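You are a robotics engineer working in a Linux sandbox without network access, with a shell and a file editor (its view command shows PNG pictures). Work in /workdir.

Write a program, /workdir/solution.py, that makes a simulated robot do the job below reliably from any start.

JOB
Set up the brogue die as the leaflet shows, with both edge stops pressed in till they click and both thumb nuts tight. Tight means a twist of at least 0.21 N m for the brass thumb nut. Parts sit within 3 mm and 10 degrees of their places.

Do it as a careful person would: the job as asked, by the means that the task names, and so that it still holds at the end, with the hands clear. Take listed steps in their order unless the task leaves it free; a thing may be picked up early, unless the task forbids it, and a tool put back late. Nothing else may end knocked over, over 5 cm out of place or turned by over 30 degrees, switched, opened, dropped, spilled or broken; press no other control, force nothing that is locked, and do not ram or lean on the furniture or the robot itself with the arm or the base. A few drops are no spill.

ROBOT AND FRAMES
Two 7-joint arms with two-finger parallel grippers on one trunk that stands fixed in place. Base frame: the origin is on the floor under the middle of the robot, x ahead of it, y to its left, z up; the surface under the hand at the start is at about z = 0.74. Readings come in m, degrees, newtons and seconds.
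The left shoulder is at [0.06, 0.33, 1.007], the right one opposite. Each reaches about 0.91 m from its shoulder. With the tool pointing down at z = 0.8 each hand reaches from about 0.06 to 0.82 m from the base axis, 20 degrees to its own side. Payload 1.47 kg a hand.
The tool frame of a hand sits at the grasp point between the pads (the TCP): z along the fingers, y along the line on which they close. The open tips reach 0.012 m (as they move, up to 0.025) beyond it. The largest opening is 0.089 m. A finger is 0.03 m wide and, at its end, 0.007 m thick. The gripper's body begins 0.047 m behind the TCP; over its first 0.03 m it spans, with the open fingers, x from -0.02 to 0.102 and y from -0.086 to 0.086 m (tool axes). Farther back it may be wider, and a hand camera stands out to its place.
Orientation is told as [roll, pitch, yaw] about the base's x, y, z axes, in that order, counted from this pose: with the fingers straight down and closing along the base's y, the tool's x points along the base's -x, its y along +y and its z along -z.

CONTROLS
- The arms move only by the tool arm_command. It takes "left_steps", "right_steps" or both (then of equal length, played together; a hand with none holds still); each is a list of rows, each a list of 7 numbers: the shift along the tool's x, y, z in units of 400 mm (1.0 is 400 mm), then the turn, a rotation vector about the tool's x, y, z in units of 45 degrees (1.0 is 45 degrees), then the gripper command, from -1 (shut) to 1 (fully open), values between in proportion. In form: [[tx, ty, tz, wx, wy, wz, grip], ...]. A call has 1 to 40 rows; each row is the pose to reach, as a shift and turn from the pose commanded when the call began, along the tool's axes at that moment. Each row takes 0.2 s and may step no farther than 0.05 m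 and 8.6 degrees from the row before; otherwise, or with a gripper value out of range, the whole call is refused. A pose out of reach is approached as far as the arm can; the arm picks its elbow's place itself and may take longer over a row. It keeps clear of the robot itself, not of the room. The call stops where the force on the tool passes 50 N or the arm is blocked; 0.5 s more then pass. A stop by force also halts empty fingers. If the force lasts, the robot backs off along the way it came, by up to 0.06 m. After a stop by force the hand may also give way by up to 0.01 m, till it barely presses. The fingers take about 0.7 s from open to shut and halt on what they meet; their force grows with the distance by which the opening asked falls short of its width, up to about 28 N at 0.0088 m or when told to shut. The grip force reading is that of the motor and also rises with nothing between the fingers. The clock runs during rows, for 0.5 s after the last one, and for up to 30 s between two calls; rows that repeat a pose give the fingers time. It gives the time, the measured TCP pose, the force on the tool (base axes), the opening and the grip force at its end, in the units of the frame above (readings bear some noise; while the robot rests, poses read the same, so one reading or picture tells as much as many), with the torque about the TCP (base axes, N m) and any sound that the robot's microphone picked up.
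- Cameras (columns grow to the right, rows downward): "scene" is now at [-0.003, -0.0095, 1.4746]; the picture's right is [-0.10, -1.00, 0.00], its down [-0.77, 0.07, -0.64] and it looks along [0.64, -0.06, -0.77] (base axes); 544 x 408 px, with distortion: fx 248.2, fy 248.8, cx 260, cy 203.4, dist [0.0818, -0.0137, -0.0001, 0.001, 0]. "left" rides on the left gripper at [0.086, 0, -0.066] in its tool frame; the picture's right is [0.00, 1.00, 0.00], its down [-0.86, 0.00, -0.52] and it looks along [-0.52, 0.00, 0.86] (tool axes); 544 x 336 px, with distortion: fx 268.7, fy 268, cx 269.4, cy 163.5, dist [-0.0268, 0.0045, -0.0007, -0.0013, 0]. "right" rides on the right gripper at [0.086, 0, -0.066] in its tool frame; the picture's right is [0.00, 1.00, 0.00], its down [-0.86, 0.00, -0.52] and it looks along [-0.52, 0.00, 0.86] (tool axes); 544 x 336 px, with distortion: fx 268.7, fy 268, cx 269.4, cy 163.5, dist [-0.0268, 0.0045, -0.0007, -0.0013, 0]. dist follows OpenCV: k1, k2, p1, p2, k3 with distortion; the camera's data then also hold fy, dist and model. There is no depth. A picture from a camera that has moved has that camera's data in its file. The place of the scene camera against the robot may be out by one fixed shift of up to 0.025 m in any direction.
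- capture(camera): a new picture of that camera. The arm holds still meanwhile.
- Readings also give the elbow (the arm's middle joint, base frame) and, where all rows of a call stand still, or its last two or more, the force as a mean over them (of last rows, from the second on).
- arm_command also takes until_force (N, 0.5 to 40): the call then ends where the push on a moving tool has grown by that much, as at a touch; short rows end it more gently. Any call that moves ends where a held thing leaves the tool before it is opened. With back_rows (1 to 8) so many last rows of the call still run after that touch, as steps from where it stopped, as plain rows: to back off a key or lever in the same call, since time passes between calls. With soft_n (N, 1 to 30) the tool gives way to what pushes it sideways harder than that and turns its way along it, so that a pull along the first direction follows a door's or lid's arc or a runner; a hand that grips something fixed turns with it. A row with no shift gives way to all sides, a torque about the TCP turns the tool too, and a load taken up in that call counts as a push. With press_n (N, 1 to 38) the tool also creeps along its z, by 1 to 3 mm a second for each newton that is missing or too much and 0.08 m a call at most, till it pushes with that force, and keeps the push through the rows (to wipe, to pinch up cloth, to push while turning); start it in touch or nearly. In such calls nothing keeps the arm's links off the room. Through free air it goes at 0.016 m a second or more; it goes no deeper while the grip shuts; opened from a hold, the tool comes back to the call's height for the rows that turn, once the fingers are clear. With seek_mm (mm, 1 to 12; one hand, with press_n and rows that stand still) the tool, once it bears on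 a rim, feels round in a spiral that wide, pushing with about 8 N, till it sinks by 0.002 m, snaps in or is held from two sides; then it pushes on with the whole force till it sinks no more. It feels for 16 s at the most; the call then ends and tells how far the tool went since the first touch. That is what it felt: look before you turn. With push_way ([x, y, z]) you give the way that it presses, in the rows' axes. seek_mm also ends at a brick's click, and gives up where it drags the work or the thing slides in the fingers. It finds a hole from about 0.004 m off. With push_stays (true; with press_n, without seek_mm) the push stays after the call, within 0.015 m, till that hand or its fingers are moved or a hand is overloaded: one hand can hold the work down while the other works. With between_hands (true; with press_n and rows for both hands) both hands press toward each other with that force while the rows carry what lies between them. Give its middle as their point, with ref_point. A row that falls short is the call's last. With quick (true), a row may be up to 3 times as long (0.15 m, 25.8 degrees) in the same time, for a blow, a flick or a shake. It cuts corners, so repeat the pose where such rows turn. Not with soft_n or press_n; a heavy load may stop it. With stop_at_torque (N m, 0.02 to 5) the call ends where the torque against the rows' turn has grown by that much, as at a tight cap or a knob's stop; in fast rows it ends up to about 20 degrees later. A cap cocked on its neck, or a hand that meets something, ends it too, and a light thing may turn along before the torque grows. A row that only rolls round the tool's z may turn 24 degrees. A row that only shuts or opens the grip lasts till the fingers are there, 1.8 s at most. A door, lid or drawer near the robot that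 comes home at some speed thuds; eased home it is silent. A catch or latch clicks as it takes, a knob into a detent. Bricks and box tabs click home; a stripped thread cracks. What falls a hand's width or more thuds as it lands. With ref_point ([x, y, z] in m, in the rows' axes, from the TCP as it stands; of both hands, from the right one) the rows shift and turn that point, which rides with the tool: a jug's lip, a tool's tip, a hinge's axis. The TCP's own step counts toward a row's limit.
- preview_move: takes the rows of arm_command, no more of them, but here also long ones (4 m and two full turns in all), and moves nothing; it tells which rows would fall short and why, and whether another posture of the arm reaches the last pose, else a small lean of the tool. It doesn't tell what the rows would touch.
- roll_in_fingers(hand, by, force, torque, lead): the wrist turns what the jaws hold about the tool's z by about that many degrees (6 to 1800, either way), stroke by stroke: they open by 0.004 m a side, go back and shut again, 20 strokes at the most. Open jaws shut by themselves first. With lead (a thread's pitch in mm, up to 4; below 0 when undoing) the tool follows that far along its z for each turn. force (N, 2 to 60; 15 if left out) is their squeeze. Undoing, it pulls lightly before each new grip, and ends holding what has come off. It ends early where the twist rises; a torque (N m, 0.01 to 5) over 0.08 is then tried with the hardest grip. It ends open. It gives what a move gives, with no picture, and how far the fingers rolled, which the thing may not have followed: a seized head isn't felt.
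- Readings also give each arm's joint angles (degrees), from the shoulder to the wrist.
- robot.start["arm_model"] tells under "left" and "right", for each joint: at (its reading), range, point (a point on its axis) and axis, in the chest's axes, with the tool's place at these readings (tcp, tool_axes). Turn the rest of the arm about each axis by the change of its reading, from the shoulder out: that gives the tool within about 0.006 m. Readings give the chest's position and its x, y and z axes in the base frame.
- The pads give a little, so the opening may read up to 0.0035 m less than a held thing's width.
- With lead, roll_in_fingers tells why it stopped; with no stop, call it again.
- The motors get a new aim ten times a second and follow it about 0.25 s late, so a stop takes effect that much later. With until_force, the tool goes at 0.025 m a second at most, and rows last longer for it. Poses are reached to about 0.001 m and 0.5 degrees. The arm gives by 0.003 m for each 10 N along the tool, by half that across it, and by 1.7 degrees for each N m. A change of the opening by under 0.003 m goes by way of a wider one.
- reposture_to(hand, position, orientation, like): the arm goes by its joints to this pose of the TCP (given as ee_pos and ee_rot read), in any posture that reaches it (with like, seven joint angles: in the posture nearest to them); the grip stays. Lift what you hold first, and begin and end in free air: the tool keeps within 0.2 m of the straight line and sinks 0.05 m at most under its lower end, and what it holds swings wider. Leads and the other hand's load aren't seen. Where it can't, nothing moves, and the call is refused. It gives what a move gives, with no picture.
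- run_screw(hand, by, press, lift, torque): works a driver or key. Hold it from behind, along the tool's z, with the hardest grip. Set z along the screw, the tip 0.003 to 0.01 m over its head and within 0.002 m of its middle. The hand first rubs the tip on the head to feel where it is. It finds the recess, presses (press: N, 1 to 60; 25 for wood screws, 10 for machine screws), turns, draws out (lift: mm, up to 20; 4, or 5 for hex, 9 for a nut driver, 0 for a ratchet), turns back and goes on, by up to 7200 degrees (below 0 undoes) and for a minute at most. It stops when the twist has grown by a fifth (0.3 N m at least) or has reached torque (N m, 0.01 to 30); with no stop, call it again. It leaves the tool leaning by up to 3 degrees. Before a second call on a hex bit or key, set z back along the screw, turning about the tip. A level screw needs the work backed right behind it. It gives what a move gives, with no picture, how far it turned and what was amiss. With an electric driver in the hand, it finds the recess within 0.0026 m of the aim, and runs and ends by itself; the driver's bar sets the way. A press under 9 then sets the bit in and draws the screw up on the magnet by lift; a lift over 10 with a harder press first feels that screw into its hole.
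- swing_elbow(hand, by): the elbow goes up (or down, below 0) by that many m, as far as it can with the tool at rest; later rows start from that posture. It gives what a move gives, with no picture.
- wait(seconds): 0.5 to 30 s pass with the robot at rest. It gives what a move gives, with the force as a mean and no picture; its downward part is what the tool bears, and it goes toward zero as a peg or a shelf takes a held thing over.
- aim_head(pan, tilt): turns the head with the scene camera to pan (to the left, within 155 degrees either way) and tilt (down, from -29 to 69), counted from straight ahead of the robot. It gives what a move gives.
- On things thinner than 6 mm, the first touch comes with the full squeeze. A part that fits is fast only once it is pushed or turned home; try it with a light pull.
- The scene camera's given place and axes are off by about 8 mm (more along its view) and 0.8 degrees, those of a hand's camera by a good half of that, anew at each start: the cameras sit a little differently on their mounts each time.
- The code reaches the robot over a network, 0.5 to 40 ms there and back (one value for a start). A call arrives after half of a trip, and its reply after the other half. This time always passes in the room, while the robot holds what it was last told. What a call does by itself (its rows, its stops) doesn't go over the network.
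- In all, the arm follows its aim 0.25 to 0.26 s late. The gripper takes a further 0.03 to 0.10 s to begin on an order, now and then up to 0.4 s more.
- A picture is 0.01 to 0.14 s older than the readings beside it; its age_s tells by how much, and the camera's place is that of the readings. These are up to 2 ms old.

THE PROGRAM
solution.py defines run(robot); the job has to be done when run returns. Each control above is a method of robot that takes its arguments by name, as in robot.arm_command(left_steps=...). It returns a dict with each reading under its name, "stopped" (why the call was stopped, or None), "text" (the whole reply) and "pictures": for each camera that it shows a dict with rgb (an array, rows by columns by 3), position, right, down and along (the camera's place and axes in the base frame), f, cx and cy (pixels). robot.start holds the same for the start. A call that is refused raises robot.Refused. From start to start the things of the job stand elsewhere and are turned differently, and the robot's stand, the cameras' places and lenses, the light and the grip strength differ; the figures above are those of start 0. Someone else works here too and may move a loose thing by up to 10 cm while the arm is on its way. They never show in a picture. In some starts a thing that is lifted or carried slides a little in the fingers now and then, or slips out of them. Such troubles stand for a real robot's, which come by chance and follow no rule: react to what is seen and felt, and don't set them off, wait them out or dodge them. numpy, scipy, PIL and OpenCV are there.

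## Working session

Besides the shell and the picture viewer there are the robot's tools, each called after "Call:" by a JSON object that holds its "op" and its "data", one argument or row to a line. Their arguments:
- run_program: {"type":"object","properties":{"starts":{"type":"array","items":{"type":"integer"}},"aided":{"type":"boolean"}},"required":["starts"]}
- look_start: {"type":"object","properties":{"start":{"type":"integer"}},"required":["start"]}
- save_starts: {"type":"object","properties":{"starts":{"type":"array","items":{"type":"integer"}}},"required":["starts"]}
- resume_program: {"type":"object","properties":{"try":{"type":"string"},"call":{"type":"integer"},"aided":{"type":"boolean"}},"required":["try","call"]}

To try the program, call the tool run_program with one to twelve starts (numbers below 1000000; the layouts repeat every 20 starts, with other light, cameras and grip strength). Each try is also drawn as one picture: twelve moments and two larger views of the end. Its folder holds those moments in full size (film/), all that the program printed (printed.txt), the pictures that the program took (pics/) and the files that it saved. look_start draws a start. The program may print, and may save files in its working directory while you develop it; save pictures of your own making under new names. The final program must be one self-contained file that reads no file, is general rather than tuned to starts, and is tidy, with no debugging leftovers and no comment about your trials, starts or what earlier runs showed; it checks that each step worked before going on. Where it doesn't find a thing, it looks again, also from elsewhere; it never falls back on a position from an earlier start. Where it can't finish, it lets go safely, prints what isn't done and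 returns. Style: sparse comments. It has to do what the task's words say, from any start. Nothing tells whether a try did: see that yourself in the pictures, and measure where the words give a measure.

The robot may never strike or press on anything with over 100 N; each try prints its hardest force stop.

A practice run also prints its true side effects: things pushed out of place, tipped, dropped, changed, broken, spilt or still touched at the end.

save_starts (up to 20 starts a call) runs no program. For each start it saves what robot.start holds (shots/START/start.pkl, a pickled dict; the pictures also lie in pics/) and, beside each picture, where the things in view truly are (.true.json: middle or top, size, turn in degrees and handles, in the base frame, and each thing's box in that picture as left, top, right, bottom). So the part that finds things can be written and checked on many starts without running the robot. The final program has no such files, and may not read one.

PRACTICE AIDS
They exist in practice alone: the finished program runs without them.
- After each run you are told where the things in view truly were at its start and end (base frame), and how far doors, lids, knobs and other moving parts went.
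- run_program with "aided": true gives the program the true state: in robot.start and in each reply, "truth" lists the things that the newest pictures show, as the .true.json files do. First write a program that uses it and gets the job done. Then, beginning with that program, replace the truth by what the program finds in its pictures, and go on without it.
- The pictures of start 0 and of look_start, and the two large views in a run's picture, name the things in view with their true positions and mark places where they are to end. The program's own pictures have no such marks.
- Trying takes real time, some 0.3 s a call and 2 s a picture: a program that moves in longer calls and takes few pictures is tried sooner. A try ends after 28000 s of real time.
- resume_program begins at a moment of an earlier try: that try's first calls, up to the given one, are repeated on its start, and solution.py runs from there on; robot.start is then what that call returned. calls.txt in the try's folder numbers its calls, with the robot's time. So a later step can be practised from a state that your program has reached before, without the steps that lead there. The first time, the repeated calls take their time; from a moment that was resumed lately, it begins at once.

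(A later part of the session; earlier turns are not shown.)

```bash
cd /workdir; ls; ls src dev runs | head -100; cat src/a_head.py
```

```text
dev
pics
runs
shots
solution.py
src
start0
dev:
an1.py
ba.py
base.py
build.sh
cal011.pkl
corr0.npy
g.py
kin.py
lay.py
prof.py
r_a.png
r_b.png
s.py
s_a.png
t.py
u.py
v.png
v2.png

runs:
002_start1
003_start0
004_start0
005_start0
006_start0
007_start0
008_start0
009_start0
010_start10
010_start18
010_start4
010_start8
011_start1
011_start11
011_start12
011_start13
011_start14
011_start15
011_start2
011_start3
011_start5
011_start6
011_start7
011_start9
012_start16
012_start17
012_start19
012_start20
012_start23

src:
a_head.py
b_view.py
c_arm.py
d_arm.py
old
x7.py
z_dbg.py
"""Sets up the brogue die as its leaflet shows: punches, edge stops, springs, stripper plate, thumb nuts."""
from dataclasses import dataclass, replace
from functools import lru_cache
from itertools import permutations, product

import cv2
import numpy as np
from scipy.optimize import least_squares
from scipy.spatial.transform import Rotation

MM = 1e-3
UP = np.array([0.0, 0.0, 1.0])
OPEN = 89 * MM
BENCH_Z = 0.74
PAD_HALF = 15
TWIST = 0.32
PITCH = 1.25

# The kit in mm, from the middle of the die's top face; x points away from the robot.
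BENCH, BOARD, SPRING_TOP, STUD_TOP, THREAD_START = -36, -22, 28, 51, 43
SMALL_HOLES = [(x, y) for x in (13, -13) for y in (-44, 0, 44)]
LARGE_HOLES = [(0, y) for y in (-66, -22, 22, 66)]
DIAMOND_HOLES = [(0, -88), (0, 88)]
STOP_HOLES = [(37, 66), (37, -66)]
STUDS = [(0, -115), (0, 115)]
DIE_PATTERN = np.array([(*p, 0, r) for holes, r in ((SMALL_HOLES, 4.6), (LARGE_HOLES, 6.1), (STOP_HOLES, 4.0))
                        for p in holes]) * MM
PLATE_PATTERN = np.array([(*p, 0, r) for holes, r in ((SMALL_HOLES, 3.5), (LARGE_HOLES, 5.3), (DIAMOND_HOLES, 5.6),
                                                      (STUDS, 5.3)) for p in holes]) * MM
# Fixed blocks: x range, y range, top.
BLOCKS = {"board": (-170, 130, -360, 360, BOARD), "die": (-36, 51, -135, 135, 0), "rack": (-120, 40, 160, 345, -14),
          "holder": (25, 65, -322, -198, -10), "left bearer": (-148, -92, 97, 103, -12),
          "right bearer": (-148, -92, -103, -97, -12), "next board": (-175, 150, -900, -386, -30),
          "next kit": (-175, 150, -900, -404, -5), "shoe": (-175, 200, -900, -620, 150)}


@dataclass(frozen=True)
class Kind:
    name: str
    colour: str
    profile: tuple      # (height, half width) from the foot up, mm
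    anchors: tuple      # heights at which it is gripped: to seat it, to stand it up
    overlap: float      # how far the fingers reach below that height
    seats: list
    entry: float = 0    # height of its foot where it first meets its seat
    depth: float = 9    # how far it is led in from there
    home: float = -14.5  # height of its foot once seated
    store: tuple = ()   # the holes of the rack or holder that are made for it
    flats: int = 0      # degrees between the ways in which it can be gripped, if it is not round

    @property
    def length(self):
        return self.profile[-1][0] * MM

    def width(self, height):
        return 2 * np.interp(height, *zip(*self.profile)) * MM


def punch(shank, tip):
    return (0, shank - 1.5), (1.5, shank), (35, shank), (39, tip), (49, tip)


SMALL = Kind("small punch", "steel", punch(4.25, 2), (30, 25), 7.5, SMALL_HOLES,
             store=((-95, 230), (-40, 186), (-95, 318), (-40, 274), (15, 230), (15, 274)))
LARGE = Kind("large punch", "gold", punch(5.75, 3.75), (30, 25), 7.5, LARGE_HOLES,
             store=((-95, 274), (-40, 230), (15, 186), (15, 318)))
DIAMOND = Kind("diamond punch", "black", punch(5.5, 2.75), (44, 25), 5.5, DIAMOND_HOLES,
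               store=((-95, 186), (-40, 318)), flats=90)
STOP = Kind("edge stop", "gold", ((0, 3.75), (11.9, 3.75), (12, 6.5), (54, 6.5)), (45, 35), 9, STOP_HOLES,
            home=-12, store=((45, -228), (45, -292)))
SPRING = Kind("spring", "red", ((0, 10.5), (28, 10.5)), (20, 16), 8, STUDS, entry=STUD_TOP, depth=24, home=0)
PLATE = Kind("stripper plate", "blue", ((0, 28), (8, 28)), (4, 4), 10, [(0, 0)], entry=STUD_TOP, depth=23,
             home=SPRING_TOP, flats=180)
NUT = Kind("thumb nut", "gold", ((0, 9), (4.4, 9), (4.5, 15), (16, 15)), (10, 10), 8, STUDS, entry=STUD_TOP, depth=8,
           home=THREAD_START)
LEAFLET_ORDER = (SMALL, LARGE, DIAMOND, STOP, SPRING, PLATE, NUT)


class Failed(Exception):
    """A step that could not be done."""


class Slipped(Exception):
    """The held part has left the fingers."""


def unit(v):
    return np.asarray(v, float) / np.linalg.norm(v)


def spin(vector):
    """Rotation matrix of a rotation vector in degrees."""
    return cv2.Rodrigues(np.radians(np.asarray(vector, float)))[0]


def angle(axes, other):
    return Rotation.from_matrix(axes.T @ other).as_rotvec(degrees=True)


def wrap(degrees, period=360):
    return (degrees + period / 2) % period - period / 2


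def bearing(v):
    return np.degrees(np.arctan2(v[1], v[0]))


def tool(heading, lean=0.0):
    """Tool axes with the camera towards `heading` and the fingers leaning that way from straight down."""
    return spin(UP * heading) @ spin([0, -lean, 0]) @ np.diag([1.0, -1.0, -1.0])


def heading_of(axes):
    return bearing(axes[:, 1]) + 90


class Frame:
    def __init__(self, origin, axes):
        self.origin, self.axes = np.array(origin, float), np.array(axes, float)

    @property
    def yaw(self):
        return bearing(self.axes[:, 0])

    def world(self, points):
        return self.origin + np.asarray(points) @ self.axes.T

    def local(self, points):
        return (np.asarray(points) - self.origin) @ self.axes

    def at(self, x, y, z=0.0):
        return self.world(np.array([x, y, z]) * MM)

    def moved(self, shift, turn=(0, 0, 0)):
        """Shifted by mm and turned by degrees, both in the base frame."""
        return Frame(self.origin + np.asarray(shift) * MM, spin(turn) @ self.axes)

    def raised(self, mm):
        return self.moved(UP * mm)


@dataclass(eq=False)
class Part:
    kind: Kind
    frame: Frame        # at its foot, z along its axis
    state: str = "loose"  # or "stored", "seated"
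    score: float = 0

    @property
    def middle(self):
        return self.frame.world(UP * self.kind.length / 2)

    @property
    def tilt(self):
        return np.degrees(np.arccos(np.clip(self.frame.axes[2, 2], -1, 1)))

    def rings(self):
        """Its surface as rings of points, from the foot up."""
        angles = np.linspace(0, 2 * np.pi, 20, endpoint=False)
        ring = np.c_[np.cos(angles), np.sin(angles)]
        if self.kind.flats:
            ring = np.array([(1, 1), (-1, 1), (-1, -1), (1, -1)]) * [1, 131 / 28 if self.kind is PLATE else 1]
        return self.frame.world([np.c_[ring * r, np.full(len(ring), z)] * MM for z, r in self.kind.profile])
```

```bash
cd /workdir; cat src/b_view.py; cat src/d_arm.py
```

```text
class View:
    """A hand camera's picture; `mount` is the camera's shift (mm) and turn (degrees) from its `place` on the hand."""

    def __init__(self, picture, hand, place, mount):
        self.rgb, self.hand = np.asarray(picture["rgb"]), hand
        u, _, v = np.linalg.svd(np.array([picture[k] for k in ("right", "down", "along")], float).T)
        self.given = hand.world(place), u @ v
        self.matrix = np.array([[picture["f"], 0, picture["cx"]],
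                                [0, picture.get("fy", picture["f"]), picture["cy"]], [0, 0, 1.0]])
        self.dist = np.array(picture.get("dist", np.zeros(5)), float)
        self.remount(mount)

    def remount(self, mount):
        position, axes = self.given
        self.position = position + axes @ mount[:3] * MM
        self.axes = axes @ spin(mount[3:])
        return self

    def pixels(self, points):
        q = (np.asarray(points, float) - self.position) @ self.axes
        depth = np.maximum(q[..., 2], 1e-3)
        x, y = np.clip(q[..., 0] / depth, -1.7, 1.7), np.clip(q[..., 1] / depth, -1.3, 1.3)
        k1, k2, p1, p2, k3 = self.dist
        r = x * x + y * y
        gain = 1 + r * (k1 + r * (k2 + r * k3))
        x, y = x * gain + 2 * p1 * x * y + p2 * (r + 2 * x * x), y * gain + p1 * (r + 2 * y * y) + 2 * p2 * x * y
        return np.stack([x, y], -1) * np.diag(self.matrix)[:2] + self.matrix[:2, 2]

    def rays(self, pixels):
        flat = cv2.undistortPoints(np.asarray(pixels, float).reshape(-1, 1, 2), self.matrix, self.dist)[:, 0]
        return np.c_[flat, np.ones(len(flat))] @ self.axes.T

    def on_level(self, pixels, z):
        rays = self.rays(pixels)
        return self.position + rays * (z - self.position[2]) / np.minimum(rays[:, 2:], -1e-3)

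    def sees(self, points, margin=3):
        pixels = self.pixels(points)
        return np.all((pixels > margin) & (pixels < np.array(self.rgb.shape[1::-1]) - 1 - margin), -1)

    def sample(self, points, image=None):
        """Colours (or values of `image`) at a two-dimensional array of points."""
        image = self.rgb.astype(np.float32) if image is None else image
        return cv2.remap(image, self.pixels(points).astype(np.float32), None, cv2.INTER_CUBIC)


def is_blue(rgb):
    rgb = np.asarray(rgb, float)
    return (rgb[..., 2] > 1.5 * rgb[..., 0] + 8) & (rgb[..., 2] > 1.2 * rgb[..., 1])


def find_pattern(view, pattern, z, blue):
    """Rough frame of the hole pattern in a level face that is blue, or is not."""
    grey = view.rgb.max(2).astype(np.float32)
    middle = view.on_level(view.matrix[:2, 2], z)[0]
    steps = np.arange(-400, 400) * MM
    grid = middle + np.stack(np.meshgrid(steps, steps, [0.0], indexing="ij"), -1)[:, :, 0]
    top = cv2.GaussianBlur(view.sample(grid, grey), (0, 0), 0.8)
    face = cv2.morphologyEx(top, cv2.MORPH_CLOSE, cv2.getStructuringElement(cv2.MORPH_ELLIPSE, (19, 19)))
    dark = (top < 0.72 * face) & (face > 30) & view.sees(grid)
    _, _, stats, centres = cv2.connectedComponentsWithStats(dark.astype(np.uint8))
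    keep = (stats[:, 4] > 15) & (stats[:, 4] < 220) & (stats[:, 4] > 0.45 * stats[:, 2] * stats[:, 3])
    spots = middle + np.c_[centres[keep][:, ::-1] - 400, np.zeros(keep.sum())] * MM
    if len(spots) < 7:
        return None
    around = np.array([spin(UP * a)[:, 0] * 9 * MM for a in range(0, 360, 45)])
    spots = spots[is_blue(np.median(view.sample(spots[:, None] + around), 1)) == blue]
    best, best_score = None, 6.0
    for a, b in permutations(spots, 2):
        if abs(np.linalg.norm(b - a) - 44 * MM) > 3 * MM:
            continue
        for y in (-44, 0, 44):
            frame = Frame((a + b) / 2 - unit(b - a) * y * MM, spin(UP * (bearing(b - a) - 90)))
            gaps = np.linalg.norm(frame.world(pattern[:, :3])[:, None] - spots, axis=2).min(1)
            score = np.maximum(0, 1 - (gaps / (5 * MM)) ** 2).sum() + 0.01 * frame.axes[0, 0]
            if score > best_score:
                best, best_score = frame, score
    return best


def hole_centre(view, grey, centre, radius, reach):
    """The middle of the level round hole near `centre`, from its rim; None where it is not seen whole."""
    angles = np.linspace(0, 2 * np.pi, 32, endpoint=False)
    spokes = np.c_[np.cos(angles), np.sin(angles), np.zeros(32)]
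    design = np.c_[spokes[:, :2], np.ones(32)]
    for span in (min(reach + MM, radius - 0.5 * MM), 1.5 * MM):
        radii = np.arange(radius - span, radius + span, 0.1 * MM)
        points = centre + spokes[:, None] * radii[None, :, None]
        if not view.sees(points).all():
            return None
        profile = view.sample(points, grey)
        rise = np.gradient(cv2.GaussianBlur(profile, (15, 1), 2.5), axis=1)
        rim, good = radii[rise.argmax(1)], rise.max(1) > 0.25 * np.median(rise.max(1))
        for _ in range(4):
            if good.sum() < 20:
                return None
            fit = np.linalg.lstsq(design[good], rim[good], rcond=None)[0]
            miss = np.abs(design @ fit - rim)
            good &= miss < max(0.3 * MM, 2.5 * np.median(miss))
        centre = centre + [fit[0], fit[1], 0]
    clear = np.median(profile[:, 0]) < 0.8 * np.median(profile[:, -1])
    if clear and (miss < 0.5 * MM).sum() >= 24 and abs(fit[2] - radius) < 0.7 * MM:
        return centre
    return None


def measure_holes(view, frame, pattern, reach=1.5 * MM):
    """Pattern points that are seen as open holes, and their pixels."""
    grey = view.rgb.max(2).astype(np.float32)
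    found = [(hole[:3], hole_centre(view, grey, frame.world(hole[:3]), hole[3], reach)) for hole in pattern]
    found = [(point, view.pixels(centre)) for point, centre in found if centre is not None]
    return np.array([p for p, _ in found]).reshape(-1, 3), np.array([q for _, q in found]).reshape(-1, 2)


def solve_mount(views, frames, patterns):
    """The camera's mount error, and the frames of the patterns that it saw from several poses."""
    mount, count = np.zeros(6), len(frames)

    def unpack(v):
        shifts = v[6:6 + 4 * count].reshape(-1, 4)
        return v[:6], [f.moved(s[:3], UP * s[3]) for f, s in zip(frames, shifts)], v[6 + 4 * count:].reshape(-1, 3)

    def misses(v, sightings):
        mount, placed, jitter = unpack(v)
        parts = [v[:3] / 40, v[3:6] / 8, v[6:6 + 4 * count] / 1000, jitter.ravel() / 2]
        for i, k, points, pixels in sightings:
            parts.append((views[i].remount(mount).pixels(placed[k].world(points) + jitter[i] * MM) - pixels).ravel())
        return np.concatenate(parts)

    v, placed = np.zeros(6 + 4 * count + 3 * len(views)), frames
    for rough in (True, False, False):
        sightings = []
        for i, view in enumerate(views):
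            for k, (pattern, blue) in enumerate(patterns):
                guess = placed[k]
                if rough:
                    guess = find_pattern(view, pattern, guess.origin[2], blue)
                    if guess is None or np.linalg.norm(guess.origin - placed[k].origin) > 18 * MM:
                        continue
                    guess = Frame(guess.origin, placed[k].axes).moved([0, 0, 0], UP * wrap(guess.yaw - placed[k].yaw, 180))
                points, pixels = measure_holes(view.remount(mount), guess, pattern, 2 * MM if rough else MM)
                if len(points) >= 3:
                    sightings.append((i, k, points, pixels))
        if len({s[0] for s in sightings}) < 3:
            return None
        fit = least_squares(misses, v, args=(sightings,), loss="soft_l1", f_scale=0.25)
        v = fit.x
        mount, placed, jitter = unpack(v)
    dbg("mount", np.round(v[:6], 2), [(np.round(f.origin * 1e3, 2), round(f.yaw, 2)) for f in placed], "med", round(np.median(np.abs(fit.fun)), 3), sum(len(s[2]) for s in sightings), "jit", np.abs(jitter).max().round(2))
    return (mount, placed) if np.median(np.abs(fit.fun)) < 0.4 else None


def tip_reach(opening):
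    """How far the finger tips stand beyond the TCP, mm."""
    return np.interp(opening / MM, [30, 56, 75, 89], [24.3, 21.6, 17.5, 12])


@lru_cache(maxsize=None)
def hand_points(opening):
    """Points that fill the fingers, and the rest of the hand, in the tool frame."""
    def fill(boxes, step):
        points = np.concatenate([list(product(*[np.linspace(a, b, int(np.ceil((b - a) / step)) + 1) for a, b in box]))
                                 for box in boxes])
        return np.r_[points, points * [1, -1, 1]] * MM

    y, z = opening / MM / 2, tip_reach(opening)
    fingers = [((-PAD_HALF, PAD_HALF), (y, y + 6.5), (z - 38, z)), ((-8, 8), (y + 6.5, y + 12.5), (z - 38, z - 7))]
    rest = [((-8, 8), (y + 6, y + 22), (-47, z - 30)), ((-8, 8), (y + 6, 55 + y / 2), (-47, -30)),
            ((-20, 20), (0, 60 + y / 2), (-77, -47)), ((20, 102), (0, 20), (-87, -47)),
            ((-42, 42), (0, 30), (-287, -77)), ((-25, 25), (30, 55), (-287, -77))]
    return fill(fingers, 3.5), fill(rest, 12)


class Arm:
    """One arm, moved in the base frame. `aim` is the pose last commanded, from which rows count."""

    def __init__(self, robot, side):
        self.robot, self.side, self.reading = robot, side, robot.start
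        self.sign = 1 if side == "left" else -1
        chest = np.array(robot.start["chest axes"]).T
        self.shoulder = robot.start["chest position"] + chest @ robot.start["arm_model"][side]["point"][0]
        self.rest = Frame(self.shoulder + [0.34, self.sign * 0.08, 0.06], tool(0))
        self.camera = self.pose.local(robot.start["pictures"][side]["position"])
        self.mount = np.zeros(6)
        self.wood = None
        self.opening = OPEN
        self.load, self.load_width = None, 0
        self.aim = self.pose

    @property
    def pose(self):
        angles = Rotation.from_euler("xyz", self.reading[self.side + "_ee_rot"], degrees=True)
        return Frame(self.reading[self.side + "_ee_pos"], angles.as_matrix() @ np.diag([-1.0, 1.0, -1.0]))

    @property
    def width(self):
        return self.reading[self.side + "_grip_width"]

    @property
    def force(self):
        return np.array(self.reading[self.side + "_wrist_force"])

    def facing(self, point):
        return bearing(point - self.shoulder)

    def stretch(self, pose):
        """Distance from the shoulder to the wrist's middle at this pose."""
        along = pose.axes[:, 2]
        offset = pose.origin - 0.247 * along - self.shoulder
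        return np.hypot(offset @ along, np.linalg.norm(offset - (offset @ along) * along) - 0.076)

    def reaches(self, pose):
        return 0.22 < self.stretch(pose) < 0.636 and self.sign * (pose.origin[1] - self.shoulder[1]) > -0.6

    def rows(self, poses):
        """The poses as rows that count from the aim."""
        grip = 2 * self.opening / OPEN - 1
        return [[*self.aim.local(pose.origin) / 0.4, *angle(self.aim.axes, pose.axes) / 45, grip] for pose in poses]

    def play(self, poses, **options):
        """Runs through the poses; False if the arm was stopped."""
        for first in range(0, len(poses), 40):
            start, chunk = self.aim, poses[first:first + 40]
            self.reading = self.robot.arm_command(**{self.side + "_steps": np.array(self.rows(chunk)).tolist()},
                                                  **options)
            stopped = self.reading["stopped"]
            self.aim = chunk[-1]
            trace(self, len(chunk), options)
            if stopped and "row's line" in stopped:
                way = unit(self.aim.origin - start.origin)
                self.aim = Frame(start.origin + way * (way @ (self.pose.origin - start.origin)), self.aim.axes)
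            elif stopped or "seek_mm" in options:
                self.aim = self.pose
            if self.load is not None and self.width < 0.6 * self.load_width:
                self.load = None
                raise Slipped
            if stopped:
                return False
        return True

    def line(self, start, goal, step=45):
        """Poses from start to goal that turn the way round which the last joint allows."""
        begin, end = (self.facing(p.origin) + wrap(heading_of(p.axes) - self.facing(p.origin)) for p in (start, goal))
        rest = angle(start.axes, spin(UP * (begin - end)) @ goal.axes)
        turn = np.linalg.norm(start.axes @ rest + UP * (end - begin))
        count = int(max(np.linalg.norm(goal.origin - start.origin) / (step * MM), turn / 8)) + 1
        return [Frame(start.origin + (goal.origin - start.origin) * t,
                      spin(UP * (end - begin) * t) @ start.axes @ spin(rest * t))
                for t in np.arange(1, count + 1) / count]

    def move(self, goal, step=45, **options):
        return self.play(self.line(self.aim, goal, step), **options)

    def lower(self, mm, force=8):
        """Goes straight down; False if it touched something."""
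        return self.move(self.aim.raised(-mm), step=4, until_force=force)

    def grip(self, opening):
        self.opening = min(opening, OPEN)
        self.play([self.aim] * 2)
        return self.width

    def release(self, opening):
        self.load = None
        self.grip(opening)

    def look(self, name=""):
        picture = self.robot.capture(camera=self.side)["pictures"][self.side]
        keep(self, name, picture)
        return View(picture, self.pose, self.camera, self.mount)

    def unfold(self):
        """Takes the posture in which the elbow stays up and the last joint is mid-range."""
        self.move(Frame(self.shoulder + [0.42, 0, 0.04], self.aim.axes))
        self.reading = self.robot.reposture_to(hand=self.side, position=(self.shoulder + [0.39, 0, 0.02]).tolist(),
                                               orientation=[0.0, 0.0, 180.0], like=[0, 5, 0, 110, 0, 70, 0])
        self.aim = self.pose
        self.move(self.rest)
```

```bash
cd /workdir; cat src/z_dbg.py; cat src/x7.py; cat dev/s.py; cat dev/u.py; cat dev/build.sh
```

```text
import pickle, time
_n = [0]
_calls = [0]
_truth = [None]
_job = [None]
_log = open("log.txt", "w", buffering=1)
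def lprint(*a): print(*a, file=_log)
def dbg(*a):
    lprint("  #", *a)
def _f(v, k=1): return ",".join("%.1f" % (x * k) for x in v)
def _p(part):
    D = _job[0].die
    return "%s[%s tilt%.0f dir%.0f s%.2f %s]" % (part.kind.name.split()[0], _f(D.local(part.middle), 1e3), part.tilt, bearing(part.frame.axes[:, 2]), part.score, part.state)
def _hl(pose):
    return "h%.0f l%.0f" % (wrap(heading_of(pose.axes)), np.degrees(np.arctan2(pose.axes[2, 0], -pose.axes[2, 2])))
def trace(arm, n, options):
    r, s = arm.reading, arm.side
    extra = [l.replace("the force on the tool changed by as much as was asked; the commanded pose now lies on the row's line, as far along as the tool got", "touch").replace("; the commanded pose is now the measured one", " =").replace(" hand)", ")") for l in r["text"].split("\n") if not l.startswith(("left_", "right_", "time_s", "chest", "head", "left joints allow", "right joints allow"))]
    lprint("   ", _calls[0], s[0], n, "t%.0f" % r["time_s"], "p", _f(arm.pose.origin, 1e3), _hl(arm.pose), "e", _f(arm.pose.origin - arm.aim.origin, 1e3), "a%.1f" % np.linalg.norm(angle(arm.pose.axes, arm.aim.axes)),
          "F", _f(r[s + "_wrist_force"]), "w%.1f/%.1f" % (arm.width * 1e3, arm.opening * 1e3), " ".join("%s=%s" % (k[:5], v) for k, v in (options or {}).items() if k != "push_way"), extra or "")
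def keep(arm, name, picture):
    _n[0] += 1
    lprint("    pic %03d" % _n[0], name)
    j = _job[0]
    die = getattr(j, "die", None)
    d = dict(truth=_truth[0], side=arm.side, mount=arm.mount, pose=(arm.pose.origin, arm.pose.axes), width=arm.width, camera=arm.camera, wood=arm.wood,
             die=die and (die.origin, die.axes), parts=[(p.kind.name, p.frame.origin, p.frame.axes, p.state) for p in getattr(j, "parts", [])])
    d["picture"] = dict(picture, rgb=cv2.imencode(".png", picture["rgb"])[1])
    pickle.dump(d, open("v%03d_%s.pkl" % (_n[0], name), "wb"))
class Counted:
    def __init__(s, r): s._r = r; s.start = r.start; s.Refused = r.Refused
    def __getattr__(s, k):
        f = getattr(s._r, k)
        def g(**kw):
            r = f(**kw); _calls[0] += 1
            if k == "capture": _truth[0] = r.get("truth")
            return r
        return g
class J: pass
def calibrate(arm):
    arm.move(Frame([0.50, arm.sign * 0.02 - 0.04, 1.0], tool(0, 25)))
    view = arm.look("survey")
    die = find_pattern(view, DIE_PATTERN, BENCH_Z + 36 * MM, False)
    plate = find_pattern(view, PLATE_PATTERN, BENCH_Z + 32 * MM, True)
    views = [view]
    own = arm.facing(die.origin)
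    for x, y, z, heading, lean in ((-30, 0, 90, die.yaw, 40), (-40, 10, 85, own - arm.sign * 35, 35), (-110, 0, 80, own - arm.sign * 80, 10), (-130, 30, 85, own, 10), (-110, 30, 80, own + arm.sign * 75, 15),
                                   (-110, 40, 85, own + arm.sign * 140, 0)):
        rows = arm.line(arm.aim, Frame(die.at(x, arm.sign * y, z), tool(heading, lean)))
        arm.play(rows + rows[-1:])
        views.append(arm.look("cal"))
    arm.mount, (die, plate) = solve_mount(views, [die, plate], [(DIE_PATTERN, False), (PLATE_PATTERN, True)])
    arm.move(arm.aim.raised(80))
    return die
def tcp(foot, heading, lean, low, ext=24.5):
    A = tool(heading, lean)
    corner = foot + (low - 1.5) * MM * UP - 2 * MM * spin(UP * heading)[:, 0]
    return Frame(corner + A @ np.array([15, 0, -ext]) * MM, A)
def run(robot):
    robot = Counted(robot); j = _job[0] = J()
    rng = np.random.default_rng(int(abs(robot.start["pictures"]["left"]["f"]) * 1000))
    L, R = Arm(robot, "left"), Arm(robot, "right")
    L.unfold(); R.unfold()
    D = j.die = calibrate(L)
    for goal in (Frame(D.at(0, 0, 100), tool(0, 30)), Frame(D.at(200, 0, 100), tool(0, 0)), Frame(D.at(-230, 100, 0), tool(0, 80))):
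        r = robot.preview_move(left_steps=np.array(L.rows([L.aim.raised(10), goal, goal.raised(30)])).tolist())
        lprint({k: v for k, v in r.items()})
    def scans():
        for x, y in ((-90, 230), (-90, 0), (-90, -200)):
            L.move(Frame(D.at(x, y, 220), tool(0, 35))); L.look("scan")
    scans()
    jobs = [(SMALL, i, i >= 3) for i in range(5)] + [(LARGE, i, i >= 2) for i in range(4)] + [(DIAMOND, i, True) for i in range(2)]
    for kind, i, drop in jobs:
        low, dia = (39.5, 5.5) if kind is DIAMOND else (24, kind.width(10) / MM)
        lean = 35
        p = tcp(D.at(*kind.store[i], -22), 0, lean, low); q = tcp(D.at(*kind.seats[i], 0), -45 * (kind is DIAMOND), lean, low)
        lprint(kind.name, i, drop)
        L.opening = (dia + 10) * MM
        L.play(L.line(L.aim, p.raised(70)) + [p.raised(z) for z in (50, 35, 30)])
        L.lower(30); L.grip(0)
        t = rng.uniform(-0.7, 1)
        if drop and t < 0:
            L.move(p.raised(30 - 80 * t), step=20); L.shift = None
            L.move(L.aim.moved([*rng.normal(0, 4, 2), 0]))
        else:
            L.move(p.raised(85), step=20)
            if drop:
                rows = L.line(L.aim, q.raised(62), 20); L.play(rows[:int(len(rows) * t) + 1])
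            else:
                L.play(L.line(L.aim, q.raised(62)) + [q.raised(z) for z in (62, 40, 25, 15, 10)]); L.lower(19)
        L.grip((dia + (8 if drop else 3.5)) * MM)
        L.move(Frame([*L.aim.origin[:2], 0.91], L.aim.axes), step=20)
    L.opening = OPEN
    scans()
    seen = {}
    for x, y in ((-90, 230), (-90, 0)):
        L.move(Frame(D.at(x, y, 300), tool(0, 35))); L.look("high")
        for t in _truth[0]:
            if "punch" in t["name"] and t["tilt"] > 20: seen[tuple(t["centre"])] = t
    for c, t in seen.items():
        lprint(t["name"], _f(D.local(c), 1e3), t["tilt"], t["yaw"])
        if c[2] < 0.7: continue
        h = L.facing(np.array(c))
        for s in (-55, 55):
            L.move(Frame([*(c + spin(UP * h) @ [-0.055, s * MM, 0])[:2], 0.885], tool(h, 35))); L.look("near")
import sys,glob,re,pickle,numpy as np,cv2
sys.path.insert(0,'/workdir/dev')
from u import V,shows,grid
def lib(*files):
    g={'dbg':lambda *a:None,'keep':lambda *a:None,'trace':lambda *a:None}
    exec(compile(''.join(open('/workdir/src/'+f).read() for f in files),'lib','exec'),g); return g
def pics(run,name='*'):
    for f in sorted(glob.glob(f'/workdir/runs/{run}/v*_{name}.pkl')):
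        d=pickle.load(open(f,'rb')); d['picture']['rgb']=cv2.imdecode(d['picture']['rgb'],1); d['name']=f.split('/')[-1][:-4]; d['run']=f.split('/')[-2]; yield d
def runs(p): return sorted([f.split('/')[-1] for f in glob.glob(f'/workdir/runs/{p}_start*')],key=lambda s:int(s.split('start')[1]))
def views011(G,run,names):
    cal=pickle.load(open('/workdir/dev/cal011.pkl','rb'))
    for d in pics(run):
        if d['name'][5:] in names:
            off,m,o,yaw=cal[run,d['side']]
            v=G['View'](dict(d['picture'],position=d['pose'][0]+d['pose'][1]@off),m); v.d=d; v.die=G['Frame'](o,yaw); yield v
import pickle,numpy as np,cv2,sys
sys.path.insert(0,'/workdir/dev')
from g import grid
from base import rot
def load(f):
    r=pickle.load(open(f,'rb')); c=list(r['pictures'])[0]; p=r['pictures'][c]
    return r,c,p
def bgr(f): return np.ascontiguousarray(load(f)[2]['rgb'][...,::-1])
from scipy.spatial.transform import Rotation as Rot
from scipy.optimize import least_squares
class Cam:
    def __init__(s,p,corr=np.zeros(6)):
        s.p=p; s.rgb=p['rgb']
        R=np.array([p['right'],p['down'],p['along']],float).T
        u,_,v=np.linalg.svd(R); s.R0=u@v; s.t0=np.array(p['position'],float)
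        s.K=np.array([[p['f'],0,p['cx']],[0,p['fy'],p['cy']],[0,0,1.]]); s.d=np.array(p['dist'],float)
        s.set(corr)
    def set(s,c):
        s.R=s.R0@Rot.from_rotvec(c[3:6]).as_matrix(); s.t=s.t0+s.R0@c[:3]; return s
    def proj(s,P):
        P=np.asarray(P,float); q=(P-s.t)@s.R; x=q[...,0]/q[...,2]; y=q[...,1]/q[...,2]
        k1,k2,p1,p2,k3=s.d; r=x*x+y*y; f=1+r*(k1+r*(k2+r*k3))
        return np.stack([s.K[0,0]*(x*f+2*p1*x*y+p2*(r+2*x*x))+s.K[0,2], s.K[1,1]*(y*f+p1*(r+2*y*y)+2*p2*x*y)+s.K[1,2]],-1)
    def ray(s,uv):
        n=cv2.undistortPoints(np.asarray(uv,float).reshape(-1,1,2),s.K,s.d).reshape(-1,2)
        return np.c_[n,np.ones(len(n))]@s.R.T
    def hit(s,uv,z):
        d=s.ray(uv); return s.t+d*((z-s.t[2])/d[:,2:3])
    def ortho(s,x0,x1,y0,y1,z,res=0.0005):
        X,Y=np.meshgrid(np.arange(x1,x0,-res),np.arange(y1,y0,-res),indexing='ij')
        uv=s.proj(np.stack([X,Y,np.full_like(X,z)],-1)).astype(np.float32)
        return cv2.remap(s.rgb,uv[...,0],uv[...,1],cv2.INTER_CUBIC),X,Y
import glob
def V(run,n):
    f=glob.glob(f'/workdir/runs/{run if '_' in run else run+'*'}/v{n:03d}_*.pkl')[0]; d=pickle.load(open(f,'rb')); d['picture']['rgb']=cv2.imdecode(d['picture']['rgb'],1); d['name']=f.split('/')[-1][:-4]; return d
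def show(run,ns,out='/workdir/dev/v.png',n=3,scale=1.0,crop=None,flip=False):
    ims=[]
    for k in ns:
        d=V(run,k); im=d['picture']['rgb'][...,::-1]
        if crop: im=im[crop[1]:crop[3],crop[0]:crop[2]]
        if flip: im=im[::-1,::-1]
        im=cv2.resize(im,None,fx=scale,fy=scale,interpolation=cv2.INTER_CUBIC); cv2.putText(im,d['name'],(3,14),0,.5,(0,255,255)); ims.append(im)
    grid(ims,out,n)

def shows(items,out='/workdir/dev/v.png',n=3,scale=1.0,crop=None):
    ims=[]
    for run,k in items:
        d=V(run,k); im=d['picture']['rgb'][...,::-1]
        if crop: im=im[crop[1]:crop[3],crop[0]:crop[2]]
        im=cv2.resize(im,None,fx=scale,fy=scale,interpolation=cv2.INTER_CUBIC); cv2.putText(im,run+' '+d['name'],(3,14),0,.5,(0,255,255)); ims.append(im)
    grid(ims,out,n)
cd /workdir/src; cat "$@" > ../solution.py
```

```bash
cd /workdir; cut -c1-330 runs/012_start23/log.txt | head -75
```

```text
    1 l 4 t1 p 479.0,332.9,1045.8 h-180 l0 e -0.9,2.8,-1.4 a0.1 F 0.7,-0.3,0.7 w88.9/89.0  
    3 l 3 t7 p 399.4,410.9,1067.1 h0 l-0 e -0.5,0.8,-0.1 a0.3 F -0.5,0.0,0.2 w88.9/89.0  
    4 r 40 t15 p 471.7,-314.0,1052.0 h-133 l-0 e -0.1,-0.7,0.4 a0.3 F 0.7,0.1,-0.2 w88.9/89.0  
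    5 r 6 t17 p 480.1,-330.1,1046.7 h180 l-0 e -0.0,-0.2,-0.5 a0.2 F -0.1,-0.2,-0.7 w88.9/89.0  
    7 r 3 t22 p 399.6,-411.0,1066.6 h0 l1 e -0.5,-1.1,-0.6 a0.6 F 0.8,0.4,0.0 w88.9/89.0  
    8 l 10 t25 p 501.9,-16.4,1000.3 h0 l25 e 1.9,3.6,0.3 a0.2 F -1.1,1.0,-0.2 w88.9/89.0  
    pic 001 survey
    10 l 6 t29 p 667.9,-77.6,863.0 h1 l40 e 3.5,1.3,-3.0 a0.4 F -0.7,0.2,-0.3 w88.9/89.0  
    pic 002 cal
    12 l 10 t31 p 656.4,-68.2,860.0 h-68 l35 e 2.0,0.7,-1.0 a0.1 F -0.1,0.0,-0.3 w88.9/89.0  
    pic 003 cal
    14 l 8 t33 p 586.1,-77.9,855.9 h-112 l10 e 1.7,1.3,-0.1 a0.4 F 0.2,0.0,0.2 w88.9/89.0  
    pic 004 cal
    16 l 12 t36 p 565.3,-47.5,859.9 h-32 l10 e 1.0,1.8,-1.1 a0.3 F 0.3,-0.5,0.1 w88.9/89.0  
    pic 005 cal
    18 l 11 t39 p 585.5,-48.4,855.0 h42 l15 e 1.2,0.8,-1.0 a0.3 F -0.5,-0.8,-0.3 w88.9/89.0  
    pic 006 cal
    20 l 10 t42 p 586.2,-37.5,859.5 h107 l0 e 1.9,1.7,-1.5 a0.4 F -0.4,-0.3,-0.3 w88.9/89.0  
    pic 007 cal
  # mount [ 2.02  5.76  5.45 -0.04 -0.15 -0.1 ] [(array([685.3 , -79.17, 776.37]), np.float64(0.13)), (array([565.35, -79.45, 772.34]), np.float64(0.16))] med 0.052 131 jit 0.53
    22 l 2 t51 p 585.7,-39.0,938.4 h107 l0 e 1.4,0.2,-2.6 a0.4 F 0.1,-0.7,-1.1 w88.9/89.0  
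{'stopped': None, 'text': 'every row is in reach', 'every row is in reach': '', 'truth': [{'name': 'large punch', 'centre': [0.59, 0.194, 0.778], 'size': [0.012, 0.012, 0.049], 'yaw': -90.0, 'tilt': 0, 'foot_top_z': [0.754, 0.803]}, {'name': 'large punch', 'centre': [0.645, 0.15, 0.778], 'size': [0.012, 0.012, 0.049], 'yaw': -90
{'stopped': None, 'text': 'left hand would fall short: row 2, 3 (row 2: the arm is stretched; short by 0.245 m and 83.0 degrees; no clear posture reaches the last pose from here)', 'left hand would fall short': 'row 2, 3 (row 2: the arm is stretched; short by 0.245 m and 83.0 degrees; no clear posture reaches the last pose from 
{'stopped': None, 'text': 'every row is in reach', 'every row is in reach': '', 'truth': [{'name': 'large punch', 'centre': [0.59, 0.194, 0.778], 'size': [0.012, 0.012, 0.049], 'yaw': -90.0, 'tilt': 0, 'foot_top_z': [0.754, 0.803]}, {'name': 'large punch', 'centre': [0.645, 0.15, 0.778], 'size': [0.012, 0.012, 0.049], 'yaw': -90
    26 l 15 t54 p 595.3,151.8,996.4 h0 l35 e 0.5,1.2,0.0 a0.4 F -0.3,-0.2,0.6 w88.9/89.0  
    pic 008 scan
    28 l 6 t56 p 597.0,-78.9,995.3 h0 l35 e 1.7,0.5,-1.1 a0.5 F -0.2,0.3,-0.6 w88.9/89.0  
    pic 009 scan
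    30 l 5 t58 p 597.6,-243.3,994.6 h0 l35 e 1.9,36.1,-1.8 a0.3 F 0.5,0.0,1.2 w88.9/89.0  ['left hand out of reach, approached as far as the arm can: row 5 (row 5: the arm is stretched; short by 0.034 m and 0.0 degrees)']
    pic 010 scan
small punch 0 False
    32 l 13 t62 p 588.3,187.0,836.0 h0 l35 e 2.3,36.4,0.5 a0.3 F 0.1,0.4,-0.1 w18.5/18.5  
    33 l 8 t63 p 588.1,185.6,832.2 h0 l35 e 2.1,35.0,26.7 a0.4 F -1.0,-0.1,1.5 w18.5/18.5 until=8 ['stopped in row 4 (left): touch']
    34 l 2 t64 p 587.3,185.9,831.8 h0 l35 e 1.3,35.3,-0.4 a0.4 F 0.2,-0.7,0.2 w0.0/0.0  
    35 l 3 t65 p 587.4,186.5,889.8 h0 l35 e 1.4,35.9,-0.7 a0.4 F -0.6,0.3,0.1 w0.0/0.0  
    36 l 12 t68 p 696.8,-88.6,835.7 h0 l35 e 2.2,34.5,-1.8 a0.4 F 0.0,0.6,0.7 w0.0/0.0  
    37 l 5 t70 p 697.6,-86.8,816.8 h0 l35 e 3.0,36.3,-1.7 a0.4 F 0.5,-0.4,-0.3 w0.0/0.0 until=8 
    38 l 2 t71 p 697.5,-86.8,816.7 h0 l35 e 2.9,36.3,-1.8 a0.4 F -0.1,-1.2,0.9 w11.8/12.0  
    39 l 5 t72 p 697.6,-86.2,907.7 h0 l35 e 3.0,36.9,-2.3 a0.4 F 0.0,0.9,-0.7 w11.8/12.0  
small punch 1 False
    40 l 9 t75 p 642.6,144.2,833.4 h0 l35 e 1.5,37.5,-2.1 a0.4 F 0.5,-0.8,0.3 w18.9/18.5  
    41 l 8 t77 p 643.9,142.3,805.1 h0 l35 e 2.8,35.6,-0.4 a0.4 F -0.1,0.9,-0.6 w18.9/18.5 until=8 
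    42 l 2 t78 p 645.0,147.8,805.0 h1 l35 e 3.9,41.1,-0.5 a1.0 F 1.7,4.3,1.3 w12.4/0.0  
    43 l 5 t79 p 642.5,143.1,890.0 h0 l35 e 1.4,36.4,-0.5 a0.4 F 0.5,0.3,-0.5 w12.4/0.0  
    44 l 10 t82 p 696.5,-43.0,836.5 h0 l35 e 2.0,36.1,-1.0 a0.4 F 1.0,0.7,-0.5 w12.4/0.0  
    45 l 5 t84 p 696.8,-43.5,826.9 h0 l35 e 2.3,35.6,8.4 a0.4 F 0.3,-0.6,-0.2 w12.4/0.0 until=8 ['stopped in row 5 (left): touch']
    46 l 2 t85 p 695.9,-42.4,826.7 h0 l35 e 1.4,36.7,-0.2 a0.3 F -0.4,-0.4,0.0 w12.4/12.0  
    47 l 5 t87 p 696.3,-42.1,910.7 h0 l35 e 1.8,37.0,0.7 a0.3 F 0.0,-0.1,-0.2 w12.4/12.0  
small punch 2 False
    48 l 11 t89 p 586.9,275.2,834.8 h0 l35 e 1.1,36.6,-0.7 a0.3 F 0.2,0.2,0.8 w18.3/18.5  
    49 l 8 t92 p 587.6,273.8,805.6 h0 l35 e 1.8,35.2,0.1 a0.4 F -0.1,0.1,0.1 w18.3/18.5 until=8 
    50 l 2 t93 p 587.7,274.0,805.7 h0 l35 e 1.9,35.4,0.2 a0.4 F -0.1,0.0,-0.6 w0.0/0.0  
    51 l 5 t94 p 588.9,272.8,889.6 h0 l35 e 3.1,34.2,-0.9 a0.4 F 0.5,0.5,0.3 w0.0/0.0  
    52 l 12 t97 p 697.3,0.4,836.1 h0 l35 e 2.9,35.5,-1.4 a0.4 F -0.6,-0.5,0.5 w0.0/0.0  
    53 l 5 t98 p 697.1,0.7,816.6 h0 l35 e 2.7,35.8,-1.9 a0.4 F 1.2,0.2,0.1 w0.0/0.0 until=8 
    54 l 2 t100 p 697.0,0.6,816.7 h0 l35 e 2.6,35.7,-1.8 a0.3 F 1.0,-0.2,-0.5 w11.9/12.0  
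    55 l 5 t101 p 697.4,0.7,909.5 h0 l35 e 3.0,35.8,-0.5 a0.3 F 0.7,0.0,-0.1 w11.9/12.0  
small punch 3 True
    56 l 9 t104 p 642.0,230.4,835.3 h0 l35 e 1.1,35.7,-0.2 a0.3 F 0.1,0.4,-0.5 w18.6/18.5  
    57 l 8 t106 p 642.7,230.9,805.8 h0 l35 e 1.8,36.2,0.3 a0.3 F 0.6,-0.1,0.2 w18.6/18.5 until=8 
    58 l 2 t107 p 643.7,236.3,806.2 h0 l35 e 2.8,41.6,0.7 a1.0 F 0.2,5.5,1.6 w11.4/0.0  
    59 l 3 t108 p 642.5,229.3,845.3 h0 l35 e 1.6,34.6,-1.2 a0.3 F 0.9,-0.1,-0.4 w11.4/0.0  
    60 l 1 t108 p 649.6,233.0,846.8 h0 l35 e 1.3,34.5,0.3 a0.3 F 0.4,-1.5,0.1 w11.4/0.0  
    61 l 2 t110 p 649.6,233.6,847.2 h0 l35 e 1.3,35.1,0.7 a0.4 F 0.7,-0.3,0.3 w16.1/16.5  
    62 l 4 t111 p 649.3,235.1,909.0 h0 l35 e 1.0,36.6,-1.0 a0.3 F -0.7,-0.4,0.6 w16.1/16.5  
small punch 4 True
    63 l 5 t112 p 696.9,185.8,836.0 h0 l35 e 0.9,34.9,0.5 a0.2 F -0.4,0.6,-0.5 w18.1/18.5  
    64 l 8 t114 p 697.7,186.1,805.0 h0 l35 e 1.7,35.2,-0.5 a0.2 F 0.6,-0.3,0.1 w18.1/18.5 until=8 
    65 l 2 t116 p 698.7,191.7,805.9 h0 l35 e 2.7,40.8,0.4 a0.7 F -0.3,5.1,0.6 w9.1/0.0  
    66 l 5 t117 p 697.8,187.2,888.8 h0 l35 e 1.8,36.3,-1.7 a0.2 F 0.6,0.0,-0.5 w8.7/0.0  
    67 l 7 t119 p 681.7,52.6,890.2 h0 l35 e 1.7,35.9,0.2 a0.2 F 0.9,-0.1,-0.2 w8.7/0.0  
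    68 l 2 t120 p 681.4,52.2,889.6 h0 l35 e 1.4,35.5,-0.4 a0.2 F 0.7,-0.1,0.1 w16.7/16.5  
    69 l 2 t121 p 681.5,52.9,910.2 h0 l35 e 1.5,36.2,0.2 a0.2 F 0.7,0.2,0.0 w16.7/16.5  
large punch 0 False
    70 l 8 t123 p 587.6,230.7,835.8 h0 l35 e 1.7,36.1,0.3 a0.2 F 0.3,0.5,-0.5 w21.4/21.5  
```

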